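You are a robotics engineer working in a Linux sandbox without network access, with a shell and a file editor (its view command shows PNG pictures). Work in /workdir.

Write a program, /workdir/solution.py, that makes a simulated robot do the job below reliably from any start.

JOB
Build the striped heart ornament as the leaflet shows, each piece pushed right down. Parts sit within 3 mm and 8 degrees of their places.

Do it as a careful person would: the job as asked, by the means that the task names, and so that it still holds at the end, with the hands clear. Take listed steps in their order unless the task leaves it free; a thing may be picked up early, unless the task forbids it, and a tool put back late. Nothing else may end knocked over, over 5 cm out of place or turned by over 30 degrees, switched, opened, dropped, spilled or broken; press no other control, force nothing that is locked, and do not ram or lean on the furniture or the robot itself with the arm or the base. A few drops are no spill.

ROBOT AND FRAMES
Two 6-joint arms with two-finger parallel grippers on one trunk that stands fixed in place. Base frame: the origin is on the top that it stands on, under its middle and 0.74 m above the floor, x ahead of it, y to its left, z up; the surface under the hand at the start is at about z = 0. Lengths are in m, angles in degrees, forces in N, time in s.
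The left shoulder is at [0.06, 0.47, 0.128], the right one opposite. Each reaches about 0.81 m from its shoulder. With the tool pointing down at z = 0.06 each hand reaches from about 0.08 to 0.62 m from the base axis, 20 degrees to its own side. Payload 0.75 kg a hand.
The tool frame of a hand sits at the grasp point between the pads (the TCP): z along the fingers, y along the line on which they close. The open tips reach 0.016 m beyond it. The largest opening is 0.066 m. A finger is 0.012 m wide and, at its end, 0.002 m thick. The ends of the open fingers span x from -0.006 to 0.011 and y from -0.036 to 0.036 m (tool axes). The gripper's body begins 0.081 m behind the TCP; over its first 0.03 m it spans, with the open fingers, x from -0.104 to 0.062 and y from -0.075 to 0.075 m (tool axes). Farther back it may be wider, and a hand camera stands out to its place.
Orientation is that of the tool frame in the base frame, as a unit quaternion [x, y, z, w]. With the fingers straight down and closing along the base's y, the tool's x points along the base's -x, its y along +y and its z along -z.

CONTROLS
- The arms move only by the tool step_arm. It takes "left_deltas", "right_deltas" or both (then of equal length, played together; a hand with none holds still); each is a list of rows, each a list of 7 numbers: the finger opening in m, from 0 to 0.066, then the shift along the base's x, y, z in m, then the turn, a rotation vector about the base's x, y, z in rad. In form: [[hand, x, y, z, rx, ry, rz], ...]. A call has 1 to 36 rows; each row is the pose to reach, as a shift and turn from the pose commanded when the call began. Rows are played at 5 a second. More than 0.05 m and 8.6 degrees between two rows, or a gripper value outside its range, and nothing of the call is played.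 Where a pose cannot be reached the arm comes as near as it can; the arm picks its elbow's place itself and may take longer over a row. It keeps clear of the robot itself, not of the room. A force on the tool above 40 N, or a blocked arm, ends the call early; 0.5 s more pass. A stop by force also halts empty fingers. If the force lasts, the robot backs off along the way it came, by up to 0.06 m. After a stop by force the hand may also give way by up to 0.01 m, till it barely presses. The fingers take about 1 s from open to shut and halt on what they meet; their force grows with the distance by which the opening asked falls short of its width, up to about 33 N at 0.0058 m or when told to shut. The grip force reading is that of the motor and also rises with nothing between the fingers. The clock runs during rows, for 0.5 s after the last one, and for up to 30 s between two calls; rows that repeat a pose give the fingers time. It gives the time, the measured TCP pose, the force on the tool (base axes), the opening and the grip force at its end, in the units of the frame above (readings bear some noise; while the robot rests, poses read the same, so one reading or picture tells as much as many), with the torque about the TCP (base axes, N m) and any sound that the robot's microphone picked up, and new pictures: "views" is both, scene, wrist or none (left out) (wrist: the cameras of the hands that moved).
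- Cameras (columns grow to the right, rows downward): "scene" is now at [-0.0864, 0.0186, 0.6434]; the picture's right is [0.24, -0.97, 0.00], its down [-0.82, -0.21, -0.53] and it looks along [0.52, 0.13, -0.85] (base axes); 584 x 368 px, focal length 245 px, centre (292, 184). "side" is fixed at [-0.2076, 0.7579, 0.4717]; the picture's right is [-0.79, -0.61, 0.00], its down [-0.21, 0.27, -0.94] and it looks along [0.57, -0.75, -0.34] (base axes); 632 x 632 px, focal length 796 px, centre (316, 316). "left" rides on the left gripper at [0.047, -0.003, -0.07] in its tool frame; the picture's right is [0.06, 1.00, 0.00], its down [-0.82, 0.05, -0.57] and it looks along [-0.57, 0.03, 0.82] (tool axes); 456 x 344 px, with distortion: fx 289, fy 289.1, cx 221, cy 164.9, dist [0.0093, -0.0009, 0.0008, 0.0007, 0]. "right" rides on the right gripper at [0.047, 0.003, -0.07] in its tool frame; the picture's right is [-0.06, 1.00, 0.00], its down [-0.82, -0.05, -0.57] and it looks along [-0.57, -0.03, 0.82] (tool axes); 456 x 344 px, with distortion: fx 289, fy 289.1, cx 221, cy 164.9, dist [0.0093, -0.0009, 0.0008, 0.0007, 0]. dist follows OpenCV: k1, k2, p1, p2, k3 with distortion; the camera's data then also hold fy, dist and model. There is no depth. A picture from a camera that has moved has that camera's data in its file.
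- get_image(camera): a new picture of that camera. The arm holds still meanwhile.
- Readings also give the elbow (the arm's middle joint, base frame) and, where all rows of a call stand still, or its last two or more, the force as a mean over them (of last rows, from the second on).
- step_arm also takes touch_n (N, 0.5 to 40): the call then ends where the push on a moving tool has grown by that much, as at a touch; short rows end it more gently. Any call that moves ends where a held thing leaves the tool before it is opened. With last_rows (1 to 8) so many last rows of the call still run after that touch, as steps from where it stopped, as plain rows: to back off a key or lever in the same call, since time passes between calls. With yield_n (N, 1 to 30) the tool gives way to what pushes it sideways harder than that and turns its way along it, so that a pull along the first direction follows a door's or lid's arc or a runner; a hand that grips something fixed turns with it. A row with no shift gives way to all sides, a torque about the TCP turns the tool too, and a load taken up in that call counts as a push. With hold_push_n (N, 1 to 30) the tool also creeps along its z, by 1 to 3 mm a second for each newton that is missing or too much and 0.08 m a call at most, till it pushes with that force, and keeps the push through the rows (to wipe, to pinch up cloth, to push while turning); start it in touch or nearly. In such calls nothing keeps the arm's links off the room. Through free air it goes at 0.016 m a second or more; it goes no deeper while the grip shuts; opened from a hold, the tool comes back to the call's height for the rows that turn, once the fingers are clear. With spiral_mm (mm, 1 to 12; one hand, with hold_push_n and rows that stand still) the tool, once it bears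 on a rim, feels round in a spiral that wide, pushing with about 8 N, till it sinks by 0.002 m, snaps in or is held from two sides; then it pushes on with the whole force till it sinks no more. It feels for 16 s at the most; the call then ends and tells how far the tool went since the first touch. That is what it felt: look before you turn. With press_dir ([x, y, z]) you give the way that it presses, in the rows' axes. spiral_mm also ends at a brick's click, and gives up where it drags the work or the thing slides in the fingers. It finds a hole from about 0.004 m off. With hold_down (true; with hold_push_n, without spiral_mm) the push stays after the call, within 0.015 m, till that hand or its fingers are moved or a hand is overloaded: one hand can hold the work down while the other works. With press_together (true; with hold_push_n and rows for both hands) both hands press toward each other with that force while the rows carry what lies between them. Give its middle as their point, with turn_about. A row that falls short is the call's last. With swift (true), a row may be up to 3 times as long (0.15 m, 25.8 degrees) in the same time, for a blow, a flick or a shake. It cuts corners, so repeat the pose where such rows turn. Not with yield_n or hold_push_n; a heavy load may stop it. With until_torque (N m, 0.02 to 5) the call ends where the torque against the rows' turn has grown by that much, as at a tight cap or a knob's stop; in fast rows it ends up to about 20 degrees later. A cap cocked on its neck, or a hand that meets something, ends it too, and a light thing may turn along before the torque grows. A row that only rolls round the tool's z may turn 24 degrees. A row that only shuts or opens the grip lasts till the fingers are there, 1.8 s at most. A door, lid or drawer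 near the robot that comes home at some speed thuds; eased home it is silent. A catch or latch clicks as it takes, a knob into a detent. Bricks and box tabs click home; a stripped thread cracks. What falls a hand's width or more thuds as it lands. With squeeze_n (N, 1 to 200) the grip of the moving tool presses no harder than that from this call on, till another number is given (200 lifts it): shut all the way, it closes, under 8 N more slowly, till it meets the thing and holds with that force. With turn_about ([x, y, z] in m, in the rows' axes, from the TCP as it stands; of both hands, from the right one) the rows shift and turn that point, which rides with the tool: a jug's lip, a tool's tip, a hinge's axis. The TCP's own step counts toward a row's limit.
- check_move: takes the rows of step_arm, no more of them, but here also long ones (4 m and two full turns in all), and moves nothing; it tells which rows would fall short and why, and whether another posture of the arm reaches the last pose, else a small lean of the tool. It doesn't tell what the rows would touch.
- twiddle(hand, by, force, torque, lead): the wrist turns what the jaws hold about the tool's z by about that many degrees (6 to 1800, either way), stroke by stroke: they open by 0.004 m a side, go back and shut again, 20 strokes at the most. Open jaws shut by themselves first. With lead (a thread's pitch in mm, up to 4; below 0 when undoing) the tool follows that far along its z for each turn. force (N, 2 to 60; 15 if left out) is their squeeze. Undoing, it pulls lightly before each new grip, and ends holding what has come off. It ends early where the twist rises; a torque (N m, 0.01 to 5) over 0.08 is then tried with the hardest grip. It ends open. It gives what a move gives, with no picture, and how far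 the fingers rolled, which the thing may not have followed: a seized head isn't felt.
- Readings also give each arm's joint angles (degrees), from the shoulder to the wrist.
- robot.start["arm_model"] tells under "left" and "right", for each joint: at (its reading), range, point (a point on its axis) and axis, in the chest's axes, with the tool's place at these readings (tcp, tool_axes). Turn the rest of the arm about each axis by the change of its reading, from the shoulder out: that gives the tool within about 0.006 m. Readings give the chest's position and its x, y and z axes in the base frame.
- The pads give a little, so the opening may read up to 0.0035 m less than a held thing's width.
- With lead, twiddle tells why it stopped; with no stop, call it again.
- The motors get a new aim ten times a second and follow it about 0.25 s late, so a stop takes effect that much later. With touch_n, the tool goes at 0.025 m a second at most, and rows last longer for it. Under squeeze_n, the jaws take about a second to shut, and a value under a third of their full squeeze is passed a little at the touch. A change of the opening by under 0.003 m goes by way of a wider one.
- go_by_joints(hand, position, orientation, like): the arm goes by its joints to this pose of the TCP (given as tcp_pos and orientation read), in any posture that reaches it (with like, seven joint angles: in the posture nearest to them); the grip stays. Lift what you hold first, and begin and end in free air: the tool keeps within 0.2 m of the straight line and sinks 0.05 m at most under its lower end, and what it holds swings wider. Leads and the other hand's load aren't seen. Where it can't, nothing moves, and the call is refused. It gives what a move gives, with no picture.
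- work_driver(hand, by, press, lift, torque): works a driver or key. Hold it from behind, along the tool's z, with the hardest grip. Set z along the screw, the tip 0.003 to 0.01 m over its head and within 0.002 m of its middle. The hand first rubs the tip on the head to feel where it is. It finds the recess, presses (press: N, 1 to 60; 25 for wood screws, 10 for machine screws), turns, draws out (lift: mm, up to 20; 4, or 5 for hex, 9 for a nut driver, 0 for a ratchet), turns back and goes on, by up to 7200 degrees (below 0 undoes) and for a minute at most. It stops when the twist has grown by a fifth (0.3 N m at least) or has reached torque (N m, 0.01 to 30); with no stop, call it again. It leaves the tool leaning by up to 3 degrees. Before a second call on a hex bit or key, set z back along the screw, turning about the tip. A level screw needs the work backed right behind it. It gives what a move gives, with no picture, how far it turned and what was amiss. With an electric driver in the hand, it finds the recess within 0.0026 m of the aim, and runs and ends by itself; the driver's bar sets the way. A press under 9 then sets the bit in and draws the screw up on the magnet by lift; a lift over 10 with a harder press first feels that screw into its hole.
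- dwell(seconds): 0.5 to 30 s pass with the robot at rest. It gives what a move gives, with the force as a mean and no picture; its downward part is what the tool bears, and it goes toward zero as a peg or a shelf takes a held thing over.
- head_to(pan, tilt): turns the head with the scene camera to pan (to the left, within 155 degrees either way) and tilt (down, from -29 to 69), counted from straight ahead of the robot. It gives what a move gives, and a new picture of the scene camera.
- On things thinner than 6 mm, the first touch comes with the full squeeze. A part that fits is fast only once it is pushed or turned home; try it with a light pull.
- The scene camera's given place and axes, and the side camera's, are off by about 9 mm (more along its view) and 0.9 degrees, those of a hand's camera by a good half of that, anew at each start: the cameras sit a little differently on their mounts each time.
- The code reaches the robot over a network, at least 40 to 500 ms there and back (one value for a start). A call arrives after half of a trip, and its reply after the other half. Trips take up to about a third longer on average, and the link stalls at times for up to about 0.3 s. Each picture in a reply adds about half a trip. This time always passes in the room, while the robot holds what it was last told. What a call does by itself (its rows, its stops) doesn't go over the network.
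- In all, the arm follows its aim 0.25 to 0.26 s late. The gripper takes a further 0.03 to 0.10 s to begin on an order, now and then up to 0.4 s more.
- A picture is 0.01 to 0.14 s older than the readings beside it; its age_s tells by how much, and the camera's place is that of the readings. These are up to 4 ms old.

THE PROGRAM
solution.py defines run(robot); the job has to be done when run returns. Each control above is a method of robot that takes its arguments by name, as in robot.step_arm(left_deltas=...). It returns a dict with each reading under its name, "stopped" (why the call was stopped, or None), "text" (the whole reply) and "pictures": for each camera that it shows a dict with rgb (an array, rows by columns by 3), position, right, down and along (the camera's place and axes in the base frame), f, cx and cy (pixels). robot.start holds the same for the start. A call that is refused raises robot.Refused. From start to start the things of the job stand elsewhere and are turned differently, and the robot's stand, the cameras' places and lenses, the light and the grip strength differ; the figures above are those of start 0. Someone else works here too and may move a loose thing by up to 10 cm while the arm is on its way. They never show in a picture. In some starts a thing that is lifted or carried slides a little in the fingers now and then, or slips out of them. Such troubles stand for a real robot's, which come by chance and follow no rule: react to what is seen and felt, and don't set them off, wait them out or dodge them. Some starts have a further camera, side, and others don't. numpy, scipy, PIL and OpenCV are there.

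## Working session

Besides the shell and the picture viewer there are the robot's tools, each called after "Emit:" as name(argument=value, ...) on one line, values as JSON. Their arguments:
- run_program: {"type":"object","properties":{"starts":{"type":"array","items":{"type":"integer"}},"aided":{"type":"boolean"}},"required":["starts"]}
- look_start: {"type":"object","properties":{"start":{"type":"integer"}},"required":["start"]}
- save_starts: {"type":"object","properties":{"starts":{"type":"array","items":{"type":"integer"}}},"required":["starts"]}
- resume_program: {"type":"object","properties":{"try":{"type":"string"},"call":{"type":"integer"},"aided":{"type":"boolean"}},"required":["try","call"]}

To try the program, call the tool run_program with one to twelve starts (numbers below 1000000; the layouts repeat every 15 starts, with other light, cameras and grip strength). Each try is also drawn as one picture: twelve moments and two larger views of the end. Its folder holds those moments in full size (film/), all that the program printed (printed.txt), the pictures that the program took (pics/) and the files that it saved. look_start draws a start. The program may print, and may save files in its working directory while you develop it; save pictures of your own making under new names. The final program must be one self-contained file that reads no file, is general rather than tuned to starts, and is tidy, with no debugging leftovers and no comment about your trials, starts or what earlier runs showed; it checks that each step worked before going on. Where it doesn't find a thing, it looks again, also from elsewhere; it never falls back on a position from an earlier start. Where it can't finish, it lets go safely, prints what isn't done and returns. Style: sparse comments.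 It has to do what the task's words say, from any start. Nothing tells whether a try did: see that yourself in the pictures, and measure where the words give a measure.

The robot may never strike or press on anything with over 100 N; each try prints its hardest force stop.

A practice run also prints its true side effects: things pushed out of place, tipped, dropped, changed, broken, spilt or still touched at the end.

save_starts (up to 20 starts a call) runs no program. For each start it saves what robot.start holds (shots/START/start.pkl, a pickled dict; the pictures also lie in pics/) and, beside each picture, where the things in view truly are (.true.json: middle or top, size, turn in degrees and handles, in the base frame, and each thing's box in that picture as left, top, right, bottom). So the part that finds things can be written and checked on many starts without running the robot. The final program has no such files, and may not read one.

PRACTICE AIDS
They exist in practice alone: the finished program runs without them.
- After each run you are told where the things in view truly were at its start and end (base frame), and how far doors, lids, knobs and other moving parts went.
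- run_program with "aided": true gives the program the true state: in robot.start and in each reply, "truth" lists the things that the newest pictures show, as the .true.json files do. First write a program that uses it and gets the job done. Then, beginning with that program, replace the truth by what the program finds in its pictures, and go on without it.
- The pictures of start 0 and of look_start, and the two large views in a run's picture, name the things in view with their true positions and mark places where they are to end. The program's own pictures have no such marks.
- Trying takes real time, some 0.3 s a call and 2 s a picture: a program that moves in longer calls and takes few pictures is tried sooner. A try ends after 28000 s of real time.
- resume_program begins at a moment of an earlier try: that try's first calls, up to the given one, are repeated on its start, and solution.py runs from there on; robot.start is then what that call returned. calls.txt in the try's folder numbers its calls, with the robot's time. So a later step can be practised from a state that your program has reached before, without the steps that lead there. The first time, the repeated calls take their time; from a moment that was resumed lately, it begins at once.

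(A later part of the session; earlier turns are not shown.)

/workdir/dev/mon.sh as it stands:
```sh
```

```bash
pkill -f mon.sh; cd /workdir; ls; ls dev; wc -l src/*; cat src/a_geometry.py src/b_kinematics.py
```

```text
dev
exp
mont.py
pics
runs
shots
solution.py
src
start0
v
build.py
dbg.py
drop.py
e.py
ed.py
errs.py
fric.py
layouts.py
log.py
log.txt
mkstate.py
mon.sh
moved.py
raw.py
raw2.py
replay.py
res.py
rp.sh
scen.py
slid.py
smoke.py
sol.py
state.py
survey0.py
t1.py
t2.py
t3.py
t4.py
t5.py
tbias.py
tcal.py
tdet.py
tplan.py
trand.py
   287 src/a_geometry.py
   102 src/b_kinematics.py
   245 src/c_vision.py
   351 src/d_world.py
    99 src/e_room.py
   104 src/f_arms.py
   207 src/g_pieces.py
   263 src/h_scout.py
   358 src/i_job.py
  2016 total
"""Builds the striped heart ornament.

Wire models of the parts are fitted to every picture. One filter estimates the parts' poses
together with the errors of the arms and cameras, and all moves are planned in that estimate.
Poses are 4 x 4 matrices in metres, angles are in degrees, and shapes are drawn in millimetres.
"""
import heapq
import itertools
from collections import namedtuple
from functools import cached_property

import cv2
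import numpy as np
from scipy.spatial import ConvexHull

MM = 0.001
DEG = np.pi / 180
HANDS = ("left", "right")
OTHER = {"left": "right", "right": "left"}
SIDE = {"left": 1, "right": -1}
norm = np.linalg.norm


class Setback(Exception):
    """A step did not work and has to be tried anew."""


# ---------------------------------------------------------------- poses

def shift(x=0.0, y=0.0, z=0.0):
    T = np.eye(4)
    T[:3, 3] = x, y, z
    return T


def turn(axis, angle):
    i, j = {"x": (1, 2), "y": (2, 0), "z": (0, 1)}[axis]
    T = np.eye(4)
    T[i, i] = T[j, j] = np.cos(angle * DEG)
    T[j, i] = np.sin(angle * DEG)
    T[i, j] = -T[j, i]
    return T


def nudge(twist):
    T = shift(*twist[:3])
    T[:3, :3] = cv2.Rodrigues(np.array(twist[3:], float))[0]
    return T


def twist_of(T):
    return np.r_[T[:3, 3], cv2.Rodrigues(T[:3, :3].copy())[0].ravel()]


def angle_between(A, B):
    return np.arccos(np.clip((np.sum(A[:3, :3] * B[:3, :3]) - 1) / 2, -1, 1)) / DEG


def distance(A, B):
    return norm(A[:3, 3] - B[:3, 3])


def heading(T):
    return np.arctan2(T[1, 0], T[0, 0]) / DEG


def inv(T):
    U = np.eye(4)
    U[:3, :3] = T[:3, :3].T
    U[:3, 3] = -T[:3, 3] @ T[:3, :3]
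    return U


def apply(T, points):
    return points @ T[:3, :3].T + T[:3, 3]


def adjoint(T):
    A = np.zeros((6, 6))
    A[:3, :3] = A[3:, 3:] = T[:3, :3]
    A[:3, 3:] = np.cross(T[:3, 3], T[:3, :3].T).T
    return A


def between(A, B, share):
    return A @ nudge(share * twist_of(inv(A) @ B))


def unit(v):
    return v / np.maximum(norm(v, axis=-1, keepdims=True), 1e-12)


def spread(x, y, z, roll, pitch, yaw):
    return np.r_[np.array([x, y, z]) * MM, np.array([roll, pitch, yaw]) * DEG]


def sigmoid(x):
    return 0.5 + 0.5 * np.tanh(x / 2)


# ---------------------------------------------------------------- shapes

def rectangle(a, b, z, x=0, y=0):
    return np.array([[x + a, y + b, z], [x - a, y + b, z], [x - a, y - b, z], [x + a, y - b, z]], float)


def oval(a, b, z, corners=32):
    t = np.arange(corners) * 2 * np.pi / corners
    return np.c_[a * np.cos(t), b * np.sin(t), np.full(corners, z)]


def box(xs, ys, zs):
    return np.array(list(itertools.product(xs, ys, zs)), float)


class Solid:
    """The convex hull of some corners."""

    def __init__(self, *corners):
        self.corners = np.concatenate(corners) * MM
        hull = ConvexHull(self.corners)
        low, high = self.corners.min(0), self.corners.max(0)
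        bounds = np.r_[np.c_[np.eye(3), -high], np.c_[-np.eye(3), low]]
        self.planes = np.unique(np.r_[hull.equations, bounds].round(6), axis=0)
        self.triangles = self.corners[hull.simplices]
        self.centre = (low + high) / 2
        self.radius = norm(self.corners - self.centre, axis=1).max()

    @cached_property
    def skin(self):
        points, spacing = [], max(4 * MM, self.radius / 12)
        for a, b, c in self.triangles:
            n = int(3 * max(norm(a - b), norm(b - c), norm(c - a)) / spacing) + 1
            i, j = np.triu_indices(n + 1)
            points.append(a + np.outer(i / n, b - a) + np.outer(1 - j / n, c - a))
        points = np.concatenate(points)
        keep = np.unique((points / spacing).round(), axis=0, return_index=True)[1]
        return np.r_[self.corners, points[keep]]

    def apart(self, points):
        return (points @ self.planes[:, :3].T + self.planes[:, 3]).max(1)

    def blocks(self, eye, points, margin):
        height = self.planes[:, :3] @ eye + self.planes[:, 3] - margin
        slope = (points - eye) @ self.planes[:, :3].T + 1e-12
        t = -height / slope
        return np.where(slope < 0, t, 0).max(1) < np.where(slope > 0, t, 1).min(1)


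BODY, HOLE, BORE, TRIM = range(4)


class Shape:
    """Solids, and points along their edges with the normals and widths of the two faces there."""

    def __init__(self, rests=(np.eye(4),), twins=(np.eye(4), turn("z", 180)), step=2.5, rounding=0.3):
        self.rests, self.twins, self.step, self.rounding = rests, twins, step, rounding
        self.solids, self.edges, self.passage = [], [], None

    def edge(self, a, b, faces, widths, outward, kind):
        count = max(1, round(norm(b - a) / (self.step if norm(b - a) > 15 else 1.5)))
        sharp = kind in (HOLE, BORE) or faces[0] @ faces[1] < 0.8
        rest = np.r_[unit(b - a), faces[0], faces[1], unit(outward), np.array(widths) * MM, sharp, kind]
        self.edges += [np.r_[(a + (b - a) * (k + 0.5) / count) * MM, rest] for k in range(count)]

    def loft(self, A, B, kind=BODY, caps=(True, True)):
        centre = (A.mean(0) + B.mean(0)) / 2
        up = unit(B.mean(0) - centre)
        N = unit(np.cross(np.roll(A, -1, 0) - A, B - A))
        N *= np.sign(((A - centre) * N).sum(1))[:, None]
        sides = norm(np.roll(A, -1, 0) - A, axis=1)
        for i in range(len(A)):
            for ring, cap, there in ((A, -up, caps[0]), (B, up, caps[1])):
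                if there:
                    across = unit(N[i - 1] - up * (N[i - 1] @ up))
                    widths = norm(B[i] - A[i]), np.ptp(ring @ across)
                    self.edge(ring[i - 1], ring[i], (N[i - 1], cap), widths, N[i - 1] + cap, kind)
            self.edge(A[i], B[i], (N[i - 1], N[i]), sides[[i - 1, i]], N[i - 1] + N[i], kind)
        self.solids.append(Solid(A, B))
        return self

    def hole(self, rim, kind=HOLE):
        face = np.array([0, 0, np.sign(rim[0, 2]) * (1 if kind == HOLE else -1)])
        for a, b in zip(np.roll(rim, 1, 0), rim):
            self.edge(a, b, (face, face), (12, 12), rim.mean(0) - (a + b) / 2, kind)
        return self

    def bore(self, rim):
        """A hole right through, so that the far rim shows within the near one."""
        rims = rim, rim * [1, 1, -1]
        for end, kind in itertools.product(rims, (HOLE, BORE)):
            self.hole(end, kind)
        self.passage = Solid(*rims)
        return self

    @cached_property
    def table(self):
        return np.array(self.edges)

    @cached_property
    def stretch(self):
        """Numbers the stretches of edge whose points share their errors."""
        key = np.c_[self.table[:, :3] / (16 * self.step * MM), 1.4 * self.table[:, 12:15], self.table[:, 18]]
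        return np.unique(key.round() + 0, axis=0, return_inverse=True)[1].ravel()

    @cached_property
    def corners(self):
        return np.concatenate([solid.corners for solid in self.solids])

    @cached_property
    def radius(self):
        return norm(self.corners, axis=1).max()

    def foot(self, T):
        return apply(T, self.corners)[:, 2].min()

    def at(self, T):
        return [(solid, T) for solid in self.solids]


def slat_shape(bottom, top, tenons=False):
    shape = Shape(rests=[turn("x", a) for a in (0, 90, 180)])
    shape.loft(rectangle(bottom / 2, 11, -11.5), rectangle(top / 2, 11, 11.5))
    if not tenons:
        return shape.bore(rectangle(6.5, 6.5, 11.5))
    shape.hole(rectangle(6.5, 6.5, -11.5))
    for x in (-42.3, 42.3):
        shoulder = rectangle(11.9, 4.15, 21.7, x)
        shape.loft(rectangle(11.9, 4.15, 11.5, x), shoulder, TRIM)
        shape.loft(shoulder, rectangle(9.9, 2.3, 23.5, x), TRIM, (False, True))
    return shape


def lobe_shape():
    t = np.linspace(0, np.pi, 25)
    arc = np.c_[41.5 * np.cos(t), np.full(25, -11), 40 * np.sin(t) - 20]
    return Shape(rests=[turn("x", a) for a in (0, 90, 180)]).loft(arc, arc + [0, 22, 0])


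def upright_twins(step):
    return [turn("z", a) @ turn("x", b) for b in (0, 180) for a in range(0, 360, step)]


def dowel_shape():
    shape = Shape(rests=[np.eye(4), turn("y", 90)], twins=upright_twins(90), rounding=0)
    shape.loft(rectangle(6, 6, -78.5), rectangle(6, 6, 78.5))
    for end in (-1, 1):
        shape.loft(rectangle(6, 6, 78.5 * end), rectangle(4, 4, 80.5 * end), caps=(False, True))
    return shape


def spool_shape():
    shape = Shape(rests=[np.eye(4), turn("y", 90)], twins=upright_twins(30))
    for radius, low, high in ((16.15, -17, -8), (11.2, -8, 8), (16.15, 8, 17)):
        shape.loft(oval(radius, radius, low), oval(radius, radius, high))
    return shape.bore(oval(9, 9, 17))


def leaflet_shape():
    shape = Shape(twins=[np.eye(4)], step=10)
    sheet = np.array([[0, -210, 0], [0, 210, 0], [191, 210, 264], [191, -210, 264]], float)
    shape.loft(sheet, sheet + [1.6, 0, -1.2])
    shape.solids.append(Solid(sheet + [2, 0, 0], box([193], (-210, 210), [0])))
    return shape


def finger_shape(side):
    """A finger whose pad lies at y = 0, with the edges that its own camera sees."""
    mirror = np.array([1.0, side, 1])
    shape = Shape(rounding=0)
    shape.solids.append(Solid(*[mirror * ring for ring in (
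        box((-3, 9), (0, 2.5), [16]), box((-15, 18), (2, 16), [-16]),
        box((-27, 30), (4, 27), [-50]), box((-22, 24), (4, 29), [-72]))]))
    for a, b, outward in (((-1.1, 0.1, 16), (8.8, 0.1, 16), (0, -1, 0)),
                          ((-1.1, 0.1, 16), (-12, 2.9, -16), (-1, -1, 0)),
                          ((8.8, 2, 16), (15.4, 15.4, -16), (1, 0, 0))):
        faces = np.array([[0, 0, 1], [0, 0, -1]])
        shape.edge(mirror * a, mirror * b, faces, (10, 10), mirror * outward, BODY)
    return shape


BOARD_TOP = 9 * MM
BOARD = Shape(step=10).loft(rectangle(360, 150, 0), rectangle(360, 150, 9), TRIM)
HOLDER = Shape(twins=upright_twins(90)).loft(rectangle(20, 20, -10), rectangle(20, 20, 10))
BASE = Shape().loft(oval(80, 55, -16, 64), oval(80, 55, 16, 64)).hole(rectangle(6.2, 6.2, 16))
LEAFLET = leaflet_shape()
FINGERS = {side: finger_shape(side) for side in (1, -1)}
# ---------------------------------------------------------------- arm geometry

SHOULDER = {hand: shift(0.06, 0.47 * SIDE[hand], 0.128) for hand in HANDS}
UPPER_ARM = (0.05955, 0.3)
FOREARM = 0.3
WRIST = 0.19974
JOINT_AXES = "zyyxyx"
LINKS = [np.eye(4), np.eye(4), shift(UPPER_ARM[0], 0, UPPER_ARM[1]) @ turn("y", -90),
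         shift(0.2), shift(FOREARM - 0.2), shift(0.105)]
FLANGE = shift(WRIST - 0.105) @ turn("y", 90)
LINK_MASS = np.array([0, 0.79, 0.32, 0.41, 0.115, 0.6])
LINK_CENTRE = np.array([[0, 0, 0], [20, 0, 226], [105, 0, 0], [51, 0, 0], [47, 0, 10], [8, 0, 25]]) * MM
JOINT_LOW = np.array([-130, -60, 38, -150, 14, -170])
JOINT_HIGH = np.array([130, 67, 165, 150, 122, 170])

PAD = shift(3.5 * MM, 0, 9 * MM)
PALM = [Solid(box((-27, 31), (-77, 77), (-72, -100))),
        Solid(box((-40, 30), (-32, 32), (-80, -225))),
        Solid(box([-105], (-23, 23), [-95]), box([-115], (-23, 23), [-117]), box([-75], (-23, 23), [-137]),
              box([-38], (-23, 23), (-112, -132))),
        Solid(box((42, 62), (-10, 10), (-70, -92)), box([25], (-6, 6), (-80, -92)))]


def joint_frames(hand, q):
    T, frames = SHOULDER[hand], []
    for link, axis, angle in zip(LINKS, JOINT_AXES, q):
        T = T @ link @ turn(axis, angle)
        frames.append(T)
    return np.array(frames)


def tool_at(hand, q):
    return joint_frames(hand, q)[-1] @ FLANGE


def joints_for(hand, T):
    """The elbow-up posture for a tool pose; a pose out of reach gives a straight elbow."""
    wrist = T[:3, 3] - WRIST * T[:3, 2] - SHOULDER[hand][:3, 3]
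    a, b, span = np.hypot(*UPPER_ARM), FOREARM, norm(wrist)
    lean = np.arctan2(np.hypot(*wrist[:2]), wrist[2])
    upper = lean - np.arccos(np.clip((a * a + span * span - b * b) / (2 * a * span), -1, 1))
    lower = (lean + np.arccos(np.clip((b * b + span * span - a * a) / (2 * b * span), -1, 1))) / DEG
    waist = np.arctan2(wrist[1], wrist[0]) / DEG
    shoulder = (upper - np.arctan2(*UPPER_ARM)) / DEG
    R = turn("y", 90 - lower) @ turn("z", -waist) @ T @ turn("y", -90)
    hand_angles = np.arctan2([R[1, 0], np.hypot(R[1, 0], R[2, 0]), R[0, 1]], [-R[2, 0], R[0, 0], R[0, 2]])
    return np.r_[waist, shoulder, lower - shoulder, hand_angles / DEG]


def joint_margin(q):
    bracket_to_forearm = 100 + 0.4 * (180 - abs(q[5])) - q[4]
    return min(np.minimum(q - JOINT_LOW, JOINT_HIGH - q).min(), bracket_to_forearm)


def joint_screws(hand, q):
    """Each joint's twist in the base frame, and the torque of gravity about it."""
    frames = joint_frames(hand, q)
    points = frames[:, :3, 3]
    axes = np.array([T[:3, "xyz".index(axis)] for T, axis in zip(frames, JOINT_AXES)])
    centres = np.array([apply(T, c) for T, c in zip(frames, LINK_CENTRE)])
    moments = np.array([LINK_MASS[i:] @ (centres[i:] - points[i]) for i in range(6)])
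    return points, axes, (np.cross(moments, [0, 0, -9.81]) * axes).sum(1)


def hand_solids(T, opening):
    fingers = [(shape.solids[0], T @ shift(y=side * opening / 2)) for side, shape in FINGERS.items()]
    return fingers + [(solid, T) for solid in PALM]


LIMBS = {1: Solid(box((-30, 30), (-45, 45), [0]), box((-30, 85), (-45, 45), [325])),
         2: Solid(box((-25, 90), (-42, 42), (-30, 30)), box([320], (-33, 33), (-30, 30)))}


def limb_solids(hand, q):
    frames = joint_frames(hand, q)
    return [(solid, frames[joint]) for joint, solid in LIMBS.items()]


class Reading:
    """An arm's pose and opening as its motors tell them, and the slack in its joints just then."""

    def __init__(self, hand, tool, opening, before=None):
        self.hand, self.tool, self.opening = hand, tool, opening
        self.q = joints_for(hand, tool)
        self.slack = before.slack * np.exp(-norm(self.q - before.q) / 25) if before else np.zeros(6)

    @cached_property
    def screws(self):
        return joint_screws(self.hand, self.q)


def read_tool(reply, hand):
    quaternion = unit(np.array(reply[hand + "_orientation"]))
    rotation = 2 * np.arctan2(norm(quaternion[:3]), quaternion[3]) * unit(quaternion[:3])
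    return nudge(np.r_[reply[hand + "_tcp_pos"], rotation])


def read_camera(picture):
    u, _, v = np.linalg.svd(np.c_[picture["right"], picture["down"], picture["along"]])
    T = shift(*picture["position"])
    T[:3, :3] = u @ v
    return T
```

```bash
cd /workdir; cat src/e_room.py src/f_arms.py
```

```text
# ---------------------------------------------------------------- free room and routes

WIDE = 0.066
AMPLE = 0.025
PARKED = {hand: shift(0.27, 0.5 * SIDE[hand], 0.27) @ turn("z", 30 * SIDE[hand]) @ turn("y", 180) for hand in HANDS}
TRUNK = [Solid(oval(58, 58, 0, 12), oval(58, 58, 90, 12)),
         Solid(oval(28, 28, 80, 8), oval(28, 28, 650, 8) - [100, 0, 0]),
         *[Solid(*[oval(r, r, z, 12) + [60, y, 0] for r, z in ((105, 0), (75, 160))]) for y in (-470, 470)]]
FLOOR = Solid(box((-500, 1000), (-1000, 1000), (-100, 9)))
UNSEEN = Solid(box([0], (-250, 250), (-100, 175)), box((270, 1000), (-460, 460), (-100, 175)))
OUTSKIRTS = [Solid(box(xs, side * np.array(ys), (-100, top))) for side in (1, -1)
             for xs, ys, top in (((-500, 1000), (360, 1000), 55), ((540, 1000), (480, 1000), 260),
                                 ((-500, 1000), (645, 1000), 1000))]


class Obstacles:
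    def __init__(self, solids):
        self.planes = [solid.planes @ inv(T) for solid, T in solids]
        self.stack = np.concatenate(self.planes)
        self.starts = np.cumsum([0] + [len(planes) for planes in self.planes[:-1]])

    def gap(self, solids, least=AMPLE):
        for solid, T in solids:
            stack = self.stack @ T
            apart = np.maximum.reduceat((solid.corners @ stack[:, :3].T).min(0) + stack[:, 3], self.starts)
            for k in np.flatnonzero(apart < least):
                planes = self.planes[k] @ T
                least = min(least, (solid.skin @ planes[:, :3].T + planes[:, 3]).max(1).min())
        return least


class Room:
    """The room in which one hand may move."""

    def __init__(self, world, hand, without=(), planned=(), other_parked=False):
        self.hand, self.zeros = hand, world.mean[world.slots["arm", hand]][:6] / DEG
        other = OTHER[hand]
        tool = PARKED[other] if other_parked else world.tool(other)
        solids = [(solid, np.eye(4)) for solid in TRUNK] + list(planned)
        solids += hand_solids(tool, world.readings[other].opening) + limb_solids(other, joints_for(other, tool))
        for thing in world.known():
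            if thing.hand != hand and thing not in without and thing.shape is not BOARD:
                solids += thing.shape.at(world.pose(thing))
        self.things = Obstacles(solids)
        self.ground = Obstacles([(solid, np.eye(4)) for solid in OUTSKIRTS + [FLOOR if world.surveyed else UNSEEN]])

    def reaches(self, T, margin=0):
        q = joints_for(self.hand, T)
        return min(joint_margin(q), joint_margin(q - self.zeros)) > margin

    def gap(self, T, opening, load=(), low=False):
        """The hand's clearance, up to AMPLE; if low, its fingers and load may come down to the bench."""
        return self.posture_gap(joints_for(self.hand, T), opening, load, low) if self.reaches(T) else -1.0

    def posture_gap(self, q, opening, load=(), low=False):
        T = tool_at(self.hand, q)
        upper_arm, forearm = limb_solids(self.hand, q)
        parts = [(solid, T @ U) for solid, U in load] + hand_solids(T, opening) + [forearm]
        return self.things.gap(parts, self.ground.gap(parts[len(load) + 2 if low else 0:] + [upper_arm]))

    def route(self, start, goal, opening, load=(), widening=0.1):
        """The postures of the shortest way found between two tool poses that widens from its ends, or None."""
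        ends = [joints_for(self.hand, T) for T in (start, goal)]
        tight = [(self.posture_gap(q, opening, load) - 2 * MM, T) for q, T in zip(ends, (start, goal))]

        def clear(q):
            T = tool_at(self.hand, q)
            need = min([AMPLE] + [gap + max(widening, -10 * gap) * distance(T, end) for gap, end in tight])
            return self.posture_gap(q, opening, load) >= need

        def length(a, b):
            return norm((a - b) * [1, 1, 1, 0.4, 0.5, 0.25])

        chance = np.random.default_rng(0)
        stops = [start, goal, PARKED[self.hand]] + [tool_at(self.hand, q) for q in np.linspace(*ends, 5)[1:-1]]
        vias = [shift(z=z) @ T for T in stops for z in (0.04, 0.09, 0.15, 0.22)] + [T @ shift(z=-0.07) for T in stops]
        vias += [shift(*chance.uniform([-0.15, -0.2, 0], [0.15, 0.2, 0.25])) @ T for T in stops * 10]
        nodes = ends + list(filter(clear, [joints_for(self.hand, T) for T in vias if self.reaches(T)]))
        queue, reached = [(0, 0, (0, 0))], set()
        while queue:
            _, way, path = heapq.heappop(queue)
            a, b = nodes[path[-2]], nodes[path[-1]]
            if path[-1] in reached or not all(map(clear, np.linspace(a, b, int(length(a, b) / 2) + 2)[1:-1])):
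                continue
            if path[-1] == 1:
                return [nodes[k] for k in path[1:]]
            reached.add(path[-1])
            for k, q in enumerate(nodes):
                further = way + length(b, q) + 5
                heapq.heappush(queue, (further + length(q, ends[1]), further, path + (k,)))
        return None


def viewpoints(mount, point, reach):
    """Tool poses that show a point just beyond the fingertips."""
    sight = unit(np.array([0, -0.2, 1]))
    back = inv(shift(*apply(mount, reach * sight)))
    return [shift(*point) @ turn("z", azimuth) @ turn("y", 180 + tilt) @ back
            for azimuth in range(0, 360, 15) for tilt in (-15, 0, 20, 40, 55, 65)]
# ---------------------------------------------------------------- moving

class Arms:
    """Moves the tools to true poses. Each move starts from the reading, which makes up for the last one's lag."""

    def __init__(self, robot, world):
        self.robot, self.world = robot, world
        self.opening = {hand: WIDE for hand in HANDS}

    def held(self, hand):
        return next((thing for thing in self.world.known() if thing.hand == hand), None)

    def send(self, hand, poses, views="wrist"):
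        origin = self.world.readings[hand].tool
        while poses:
            count = len(poses) if len(poses) <= 36 else 30
            batch, poses = poses[:count], poses[count:]
            rows = [[self.opening[hand], *(T - origin)[:3, 3].tolist(), *twist_of(T @ inv(origin))[3:].tolist()]
                    for T in batch]
            try:
                reply = self.robot.step_arm(**{hand + "_deltas": rows}, views="none" if poses else views)
            except self.robot.Refused as refusal:
                raise Setback(f"a move was refused: {refusal}")
            pictures, origin, thing = self.world.take(reply), batch[-1], self.held(hand)
            if thing and self.world.readings[hand].opening < 5 * MM:
                self.world.lose(thing)
                raise Setback(f"the {thing.name} slipped out of the fingers")
            if reply["stopped"]:
                raise Setback(reply["stopped"])
        return pictures

    def follow(self, hand, poses, views):
        return self.send(hand, [self.world.as_read(hand, T) for T in poses + poses[-1:]], views)

    def straight(self, hand, *goals, step=0.01, views="wrist"):
        poses = [self.world.tool(hand)]
        for goal in goals:
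            start = poses[-1]
            count = int(max(distance(start, goal) / step, angle_between(start, goal) / 3)) + 1
            poses += [between(start, goal, k / count) for k in range(1, count + 1)]
        return self.follow(hand, poses[1:], views)

    def rise(self, hand, height, views="wrist"):
        count = int(abs(height) / (0.008 if height > 0 else 0.003)) + 1
        heights = np.r_[np.arange(1, count + 1), count] * height / count
        return self.send(hand, [shift(z=z) @ self.world.readings[hand].tool for z in heights], views)

    def steer(self, hand, point, offsets):
        """Leads a point that rides with the tool; sideways by tipping the wrist, which has little friction."""
        tool, read = self.world.tool(hand), self.world.readings[hand].tool
        lever = point - apply(tool, np.array([0, 0, -WRIST]))
        wrist, poses = apply(read, np.array([0, 0, -WRIST])), []
        for x, y, z in offsets:
            tip = np.clip(np.array([-y, x, 0]) / lever[2], -1.2 * DEG, 1.2 * DEG)
            poses.append(shift(z=z - np.cross(tip, lever)[2]) @ nudge(np.r_[wrist, tip]) @ shift(*-wrist) @ read)
        return self.send(hand, poses)

    def bulk(self, hand):
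        thing = self.held(hand)
        return max(self.opening[hand], self.world.readings[hand].opening), thing.shape.at(thing.pose) if thing else ()

    def back_out(self, hand):
        """Leaves a tight place straight up or, if the hand is empty and that is freer, straight back."""
        room, start = Room(self.world, hand), self.world.tool(hand)
        directions = [np.array([0, 0, 1])] + [-start[:3, 2]] * (not self.held(hand))
        ways = [[shift(*length * way) @ start for length in np.linspace(0.01, 0.07, 7)] for way in directions]
        freest = max(ways, key=lambda way: sum(room.gap(T, *self.bulk(hand)) for T in way))
        self.straight(hand, freest[-1], views="none")

    def find_route(self, hand, goal, opening):
        room = Room(self.world, hand)
        for _ in range(4):
            start = self.world.tool(hand)
            if opening and not self.held(hand) and room.gap(start, WIDE) > 0.01:
                self.opening[hand] = float(opening)
            gap = room.posture_gap(joints_for(hand, start), *self.bulk(hand))
            for least, widening in ((MM, 0.1), (AMPLE, 0.03)):
                route = gap >= least and room.route(start, goal, *self.bulk(hand), widening)
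                if route:
                    return route
            if gap >= AMPLE:
                break
            self.back_out(hand)
        raise Setback(f"the {hand} arm finds no clear way")

    def travel(self, hand, goal, views="wrist", opening=None):
        route, poses = self.find_route(hand, goal, opening), []
        for a, b in zip(route, route[1:]):
            fine = [tool_at(hand, q) for q in np.linspace(a, b, 11)]
            rows = 10 * max(max(distance(A, B) / 0.03, angle_between(A, B) / 7) for A, B in zip(fine, fine[1:]))
            speeds = np.r_[0.3, 0.7, np.ones(max(0, int(rows) - 1)), 0.7, 0.3]
            poses += [tool_at(hand, a + (b - a) * share) for share in speeds.cumsum() / speeds.sum()]
        return self.follow(hand, poses, views)

    def park(self, hand):
        if distance(self.world.tool(hand), PARKED[hand]) > 0.05:
            self.travel(hand, PARKED[hand], "none")

    def grip(self, hand, opening, views="none"):
        self.opening[hand] = float(min(opening, WIDE))
        return self.send(hand, [self.world.readings[hand].tool] * 3, views)

    def picture(self, camera):
        return self.world.take(self.robot.get_image(camera=camera))
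```

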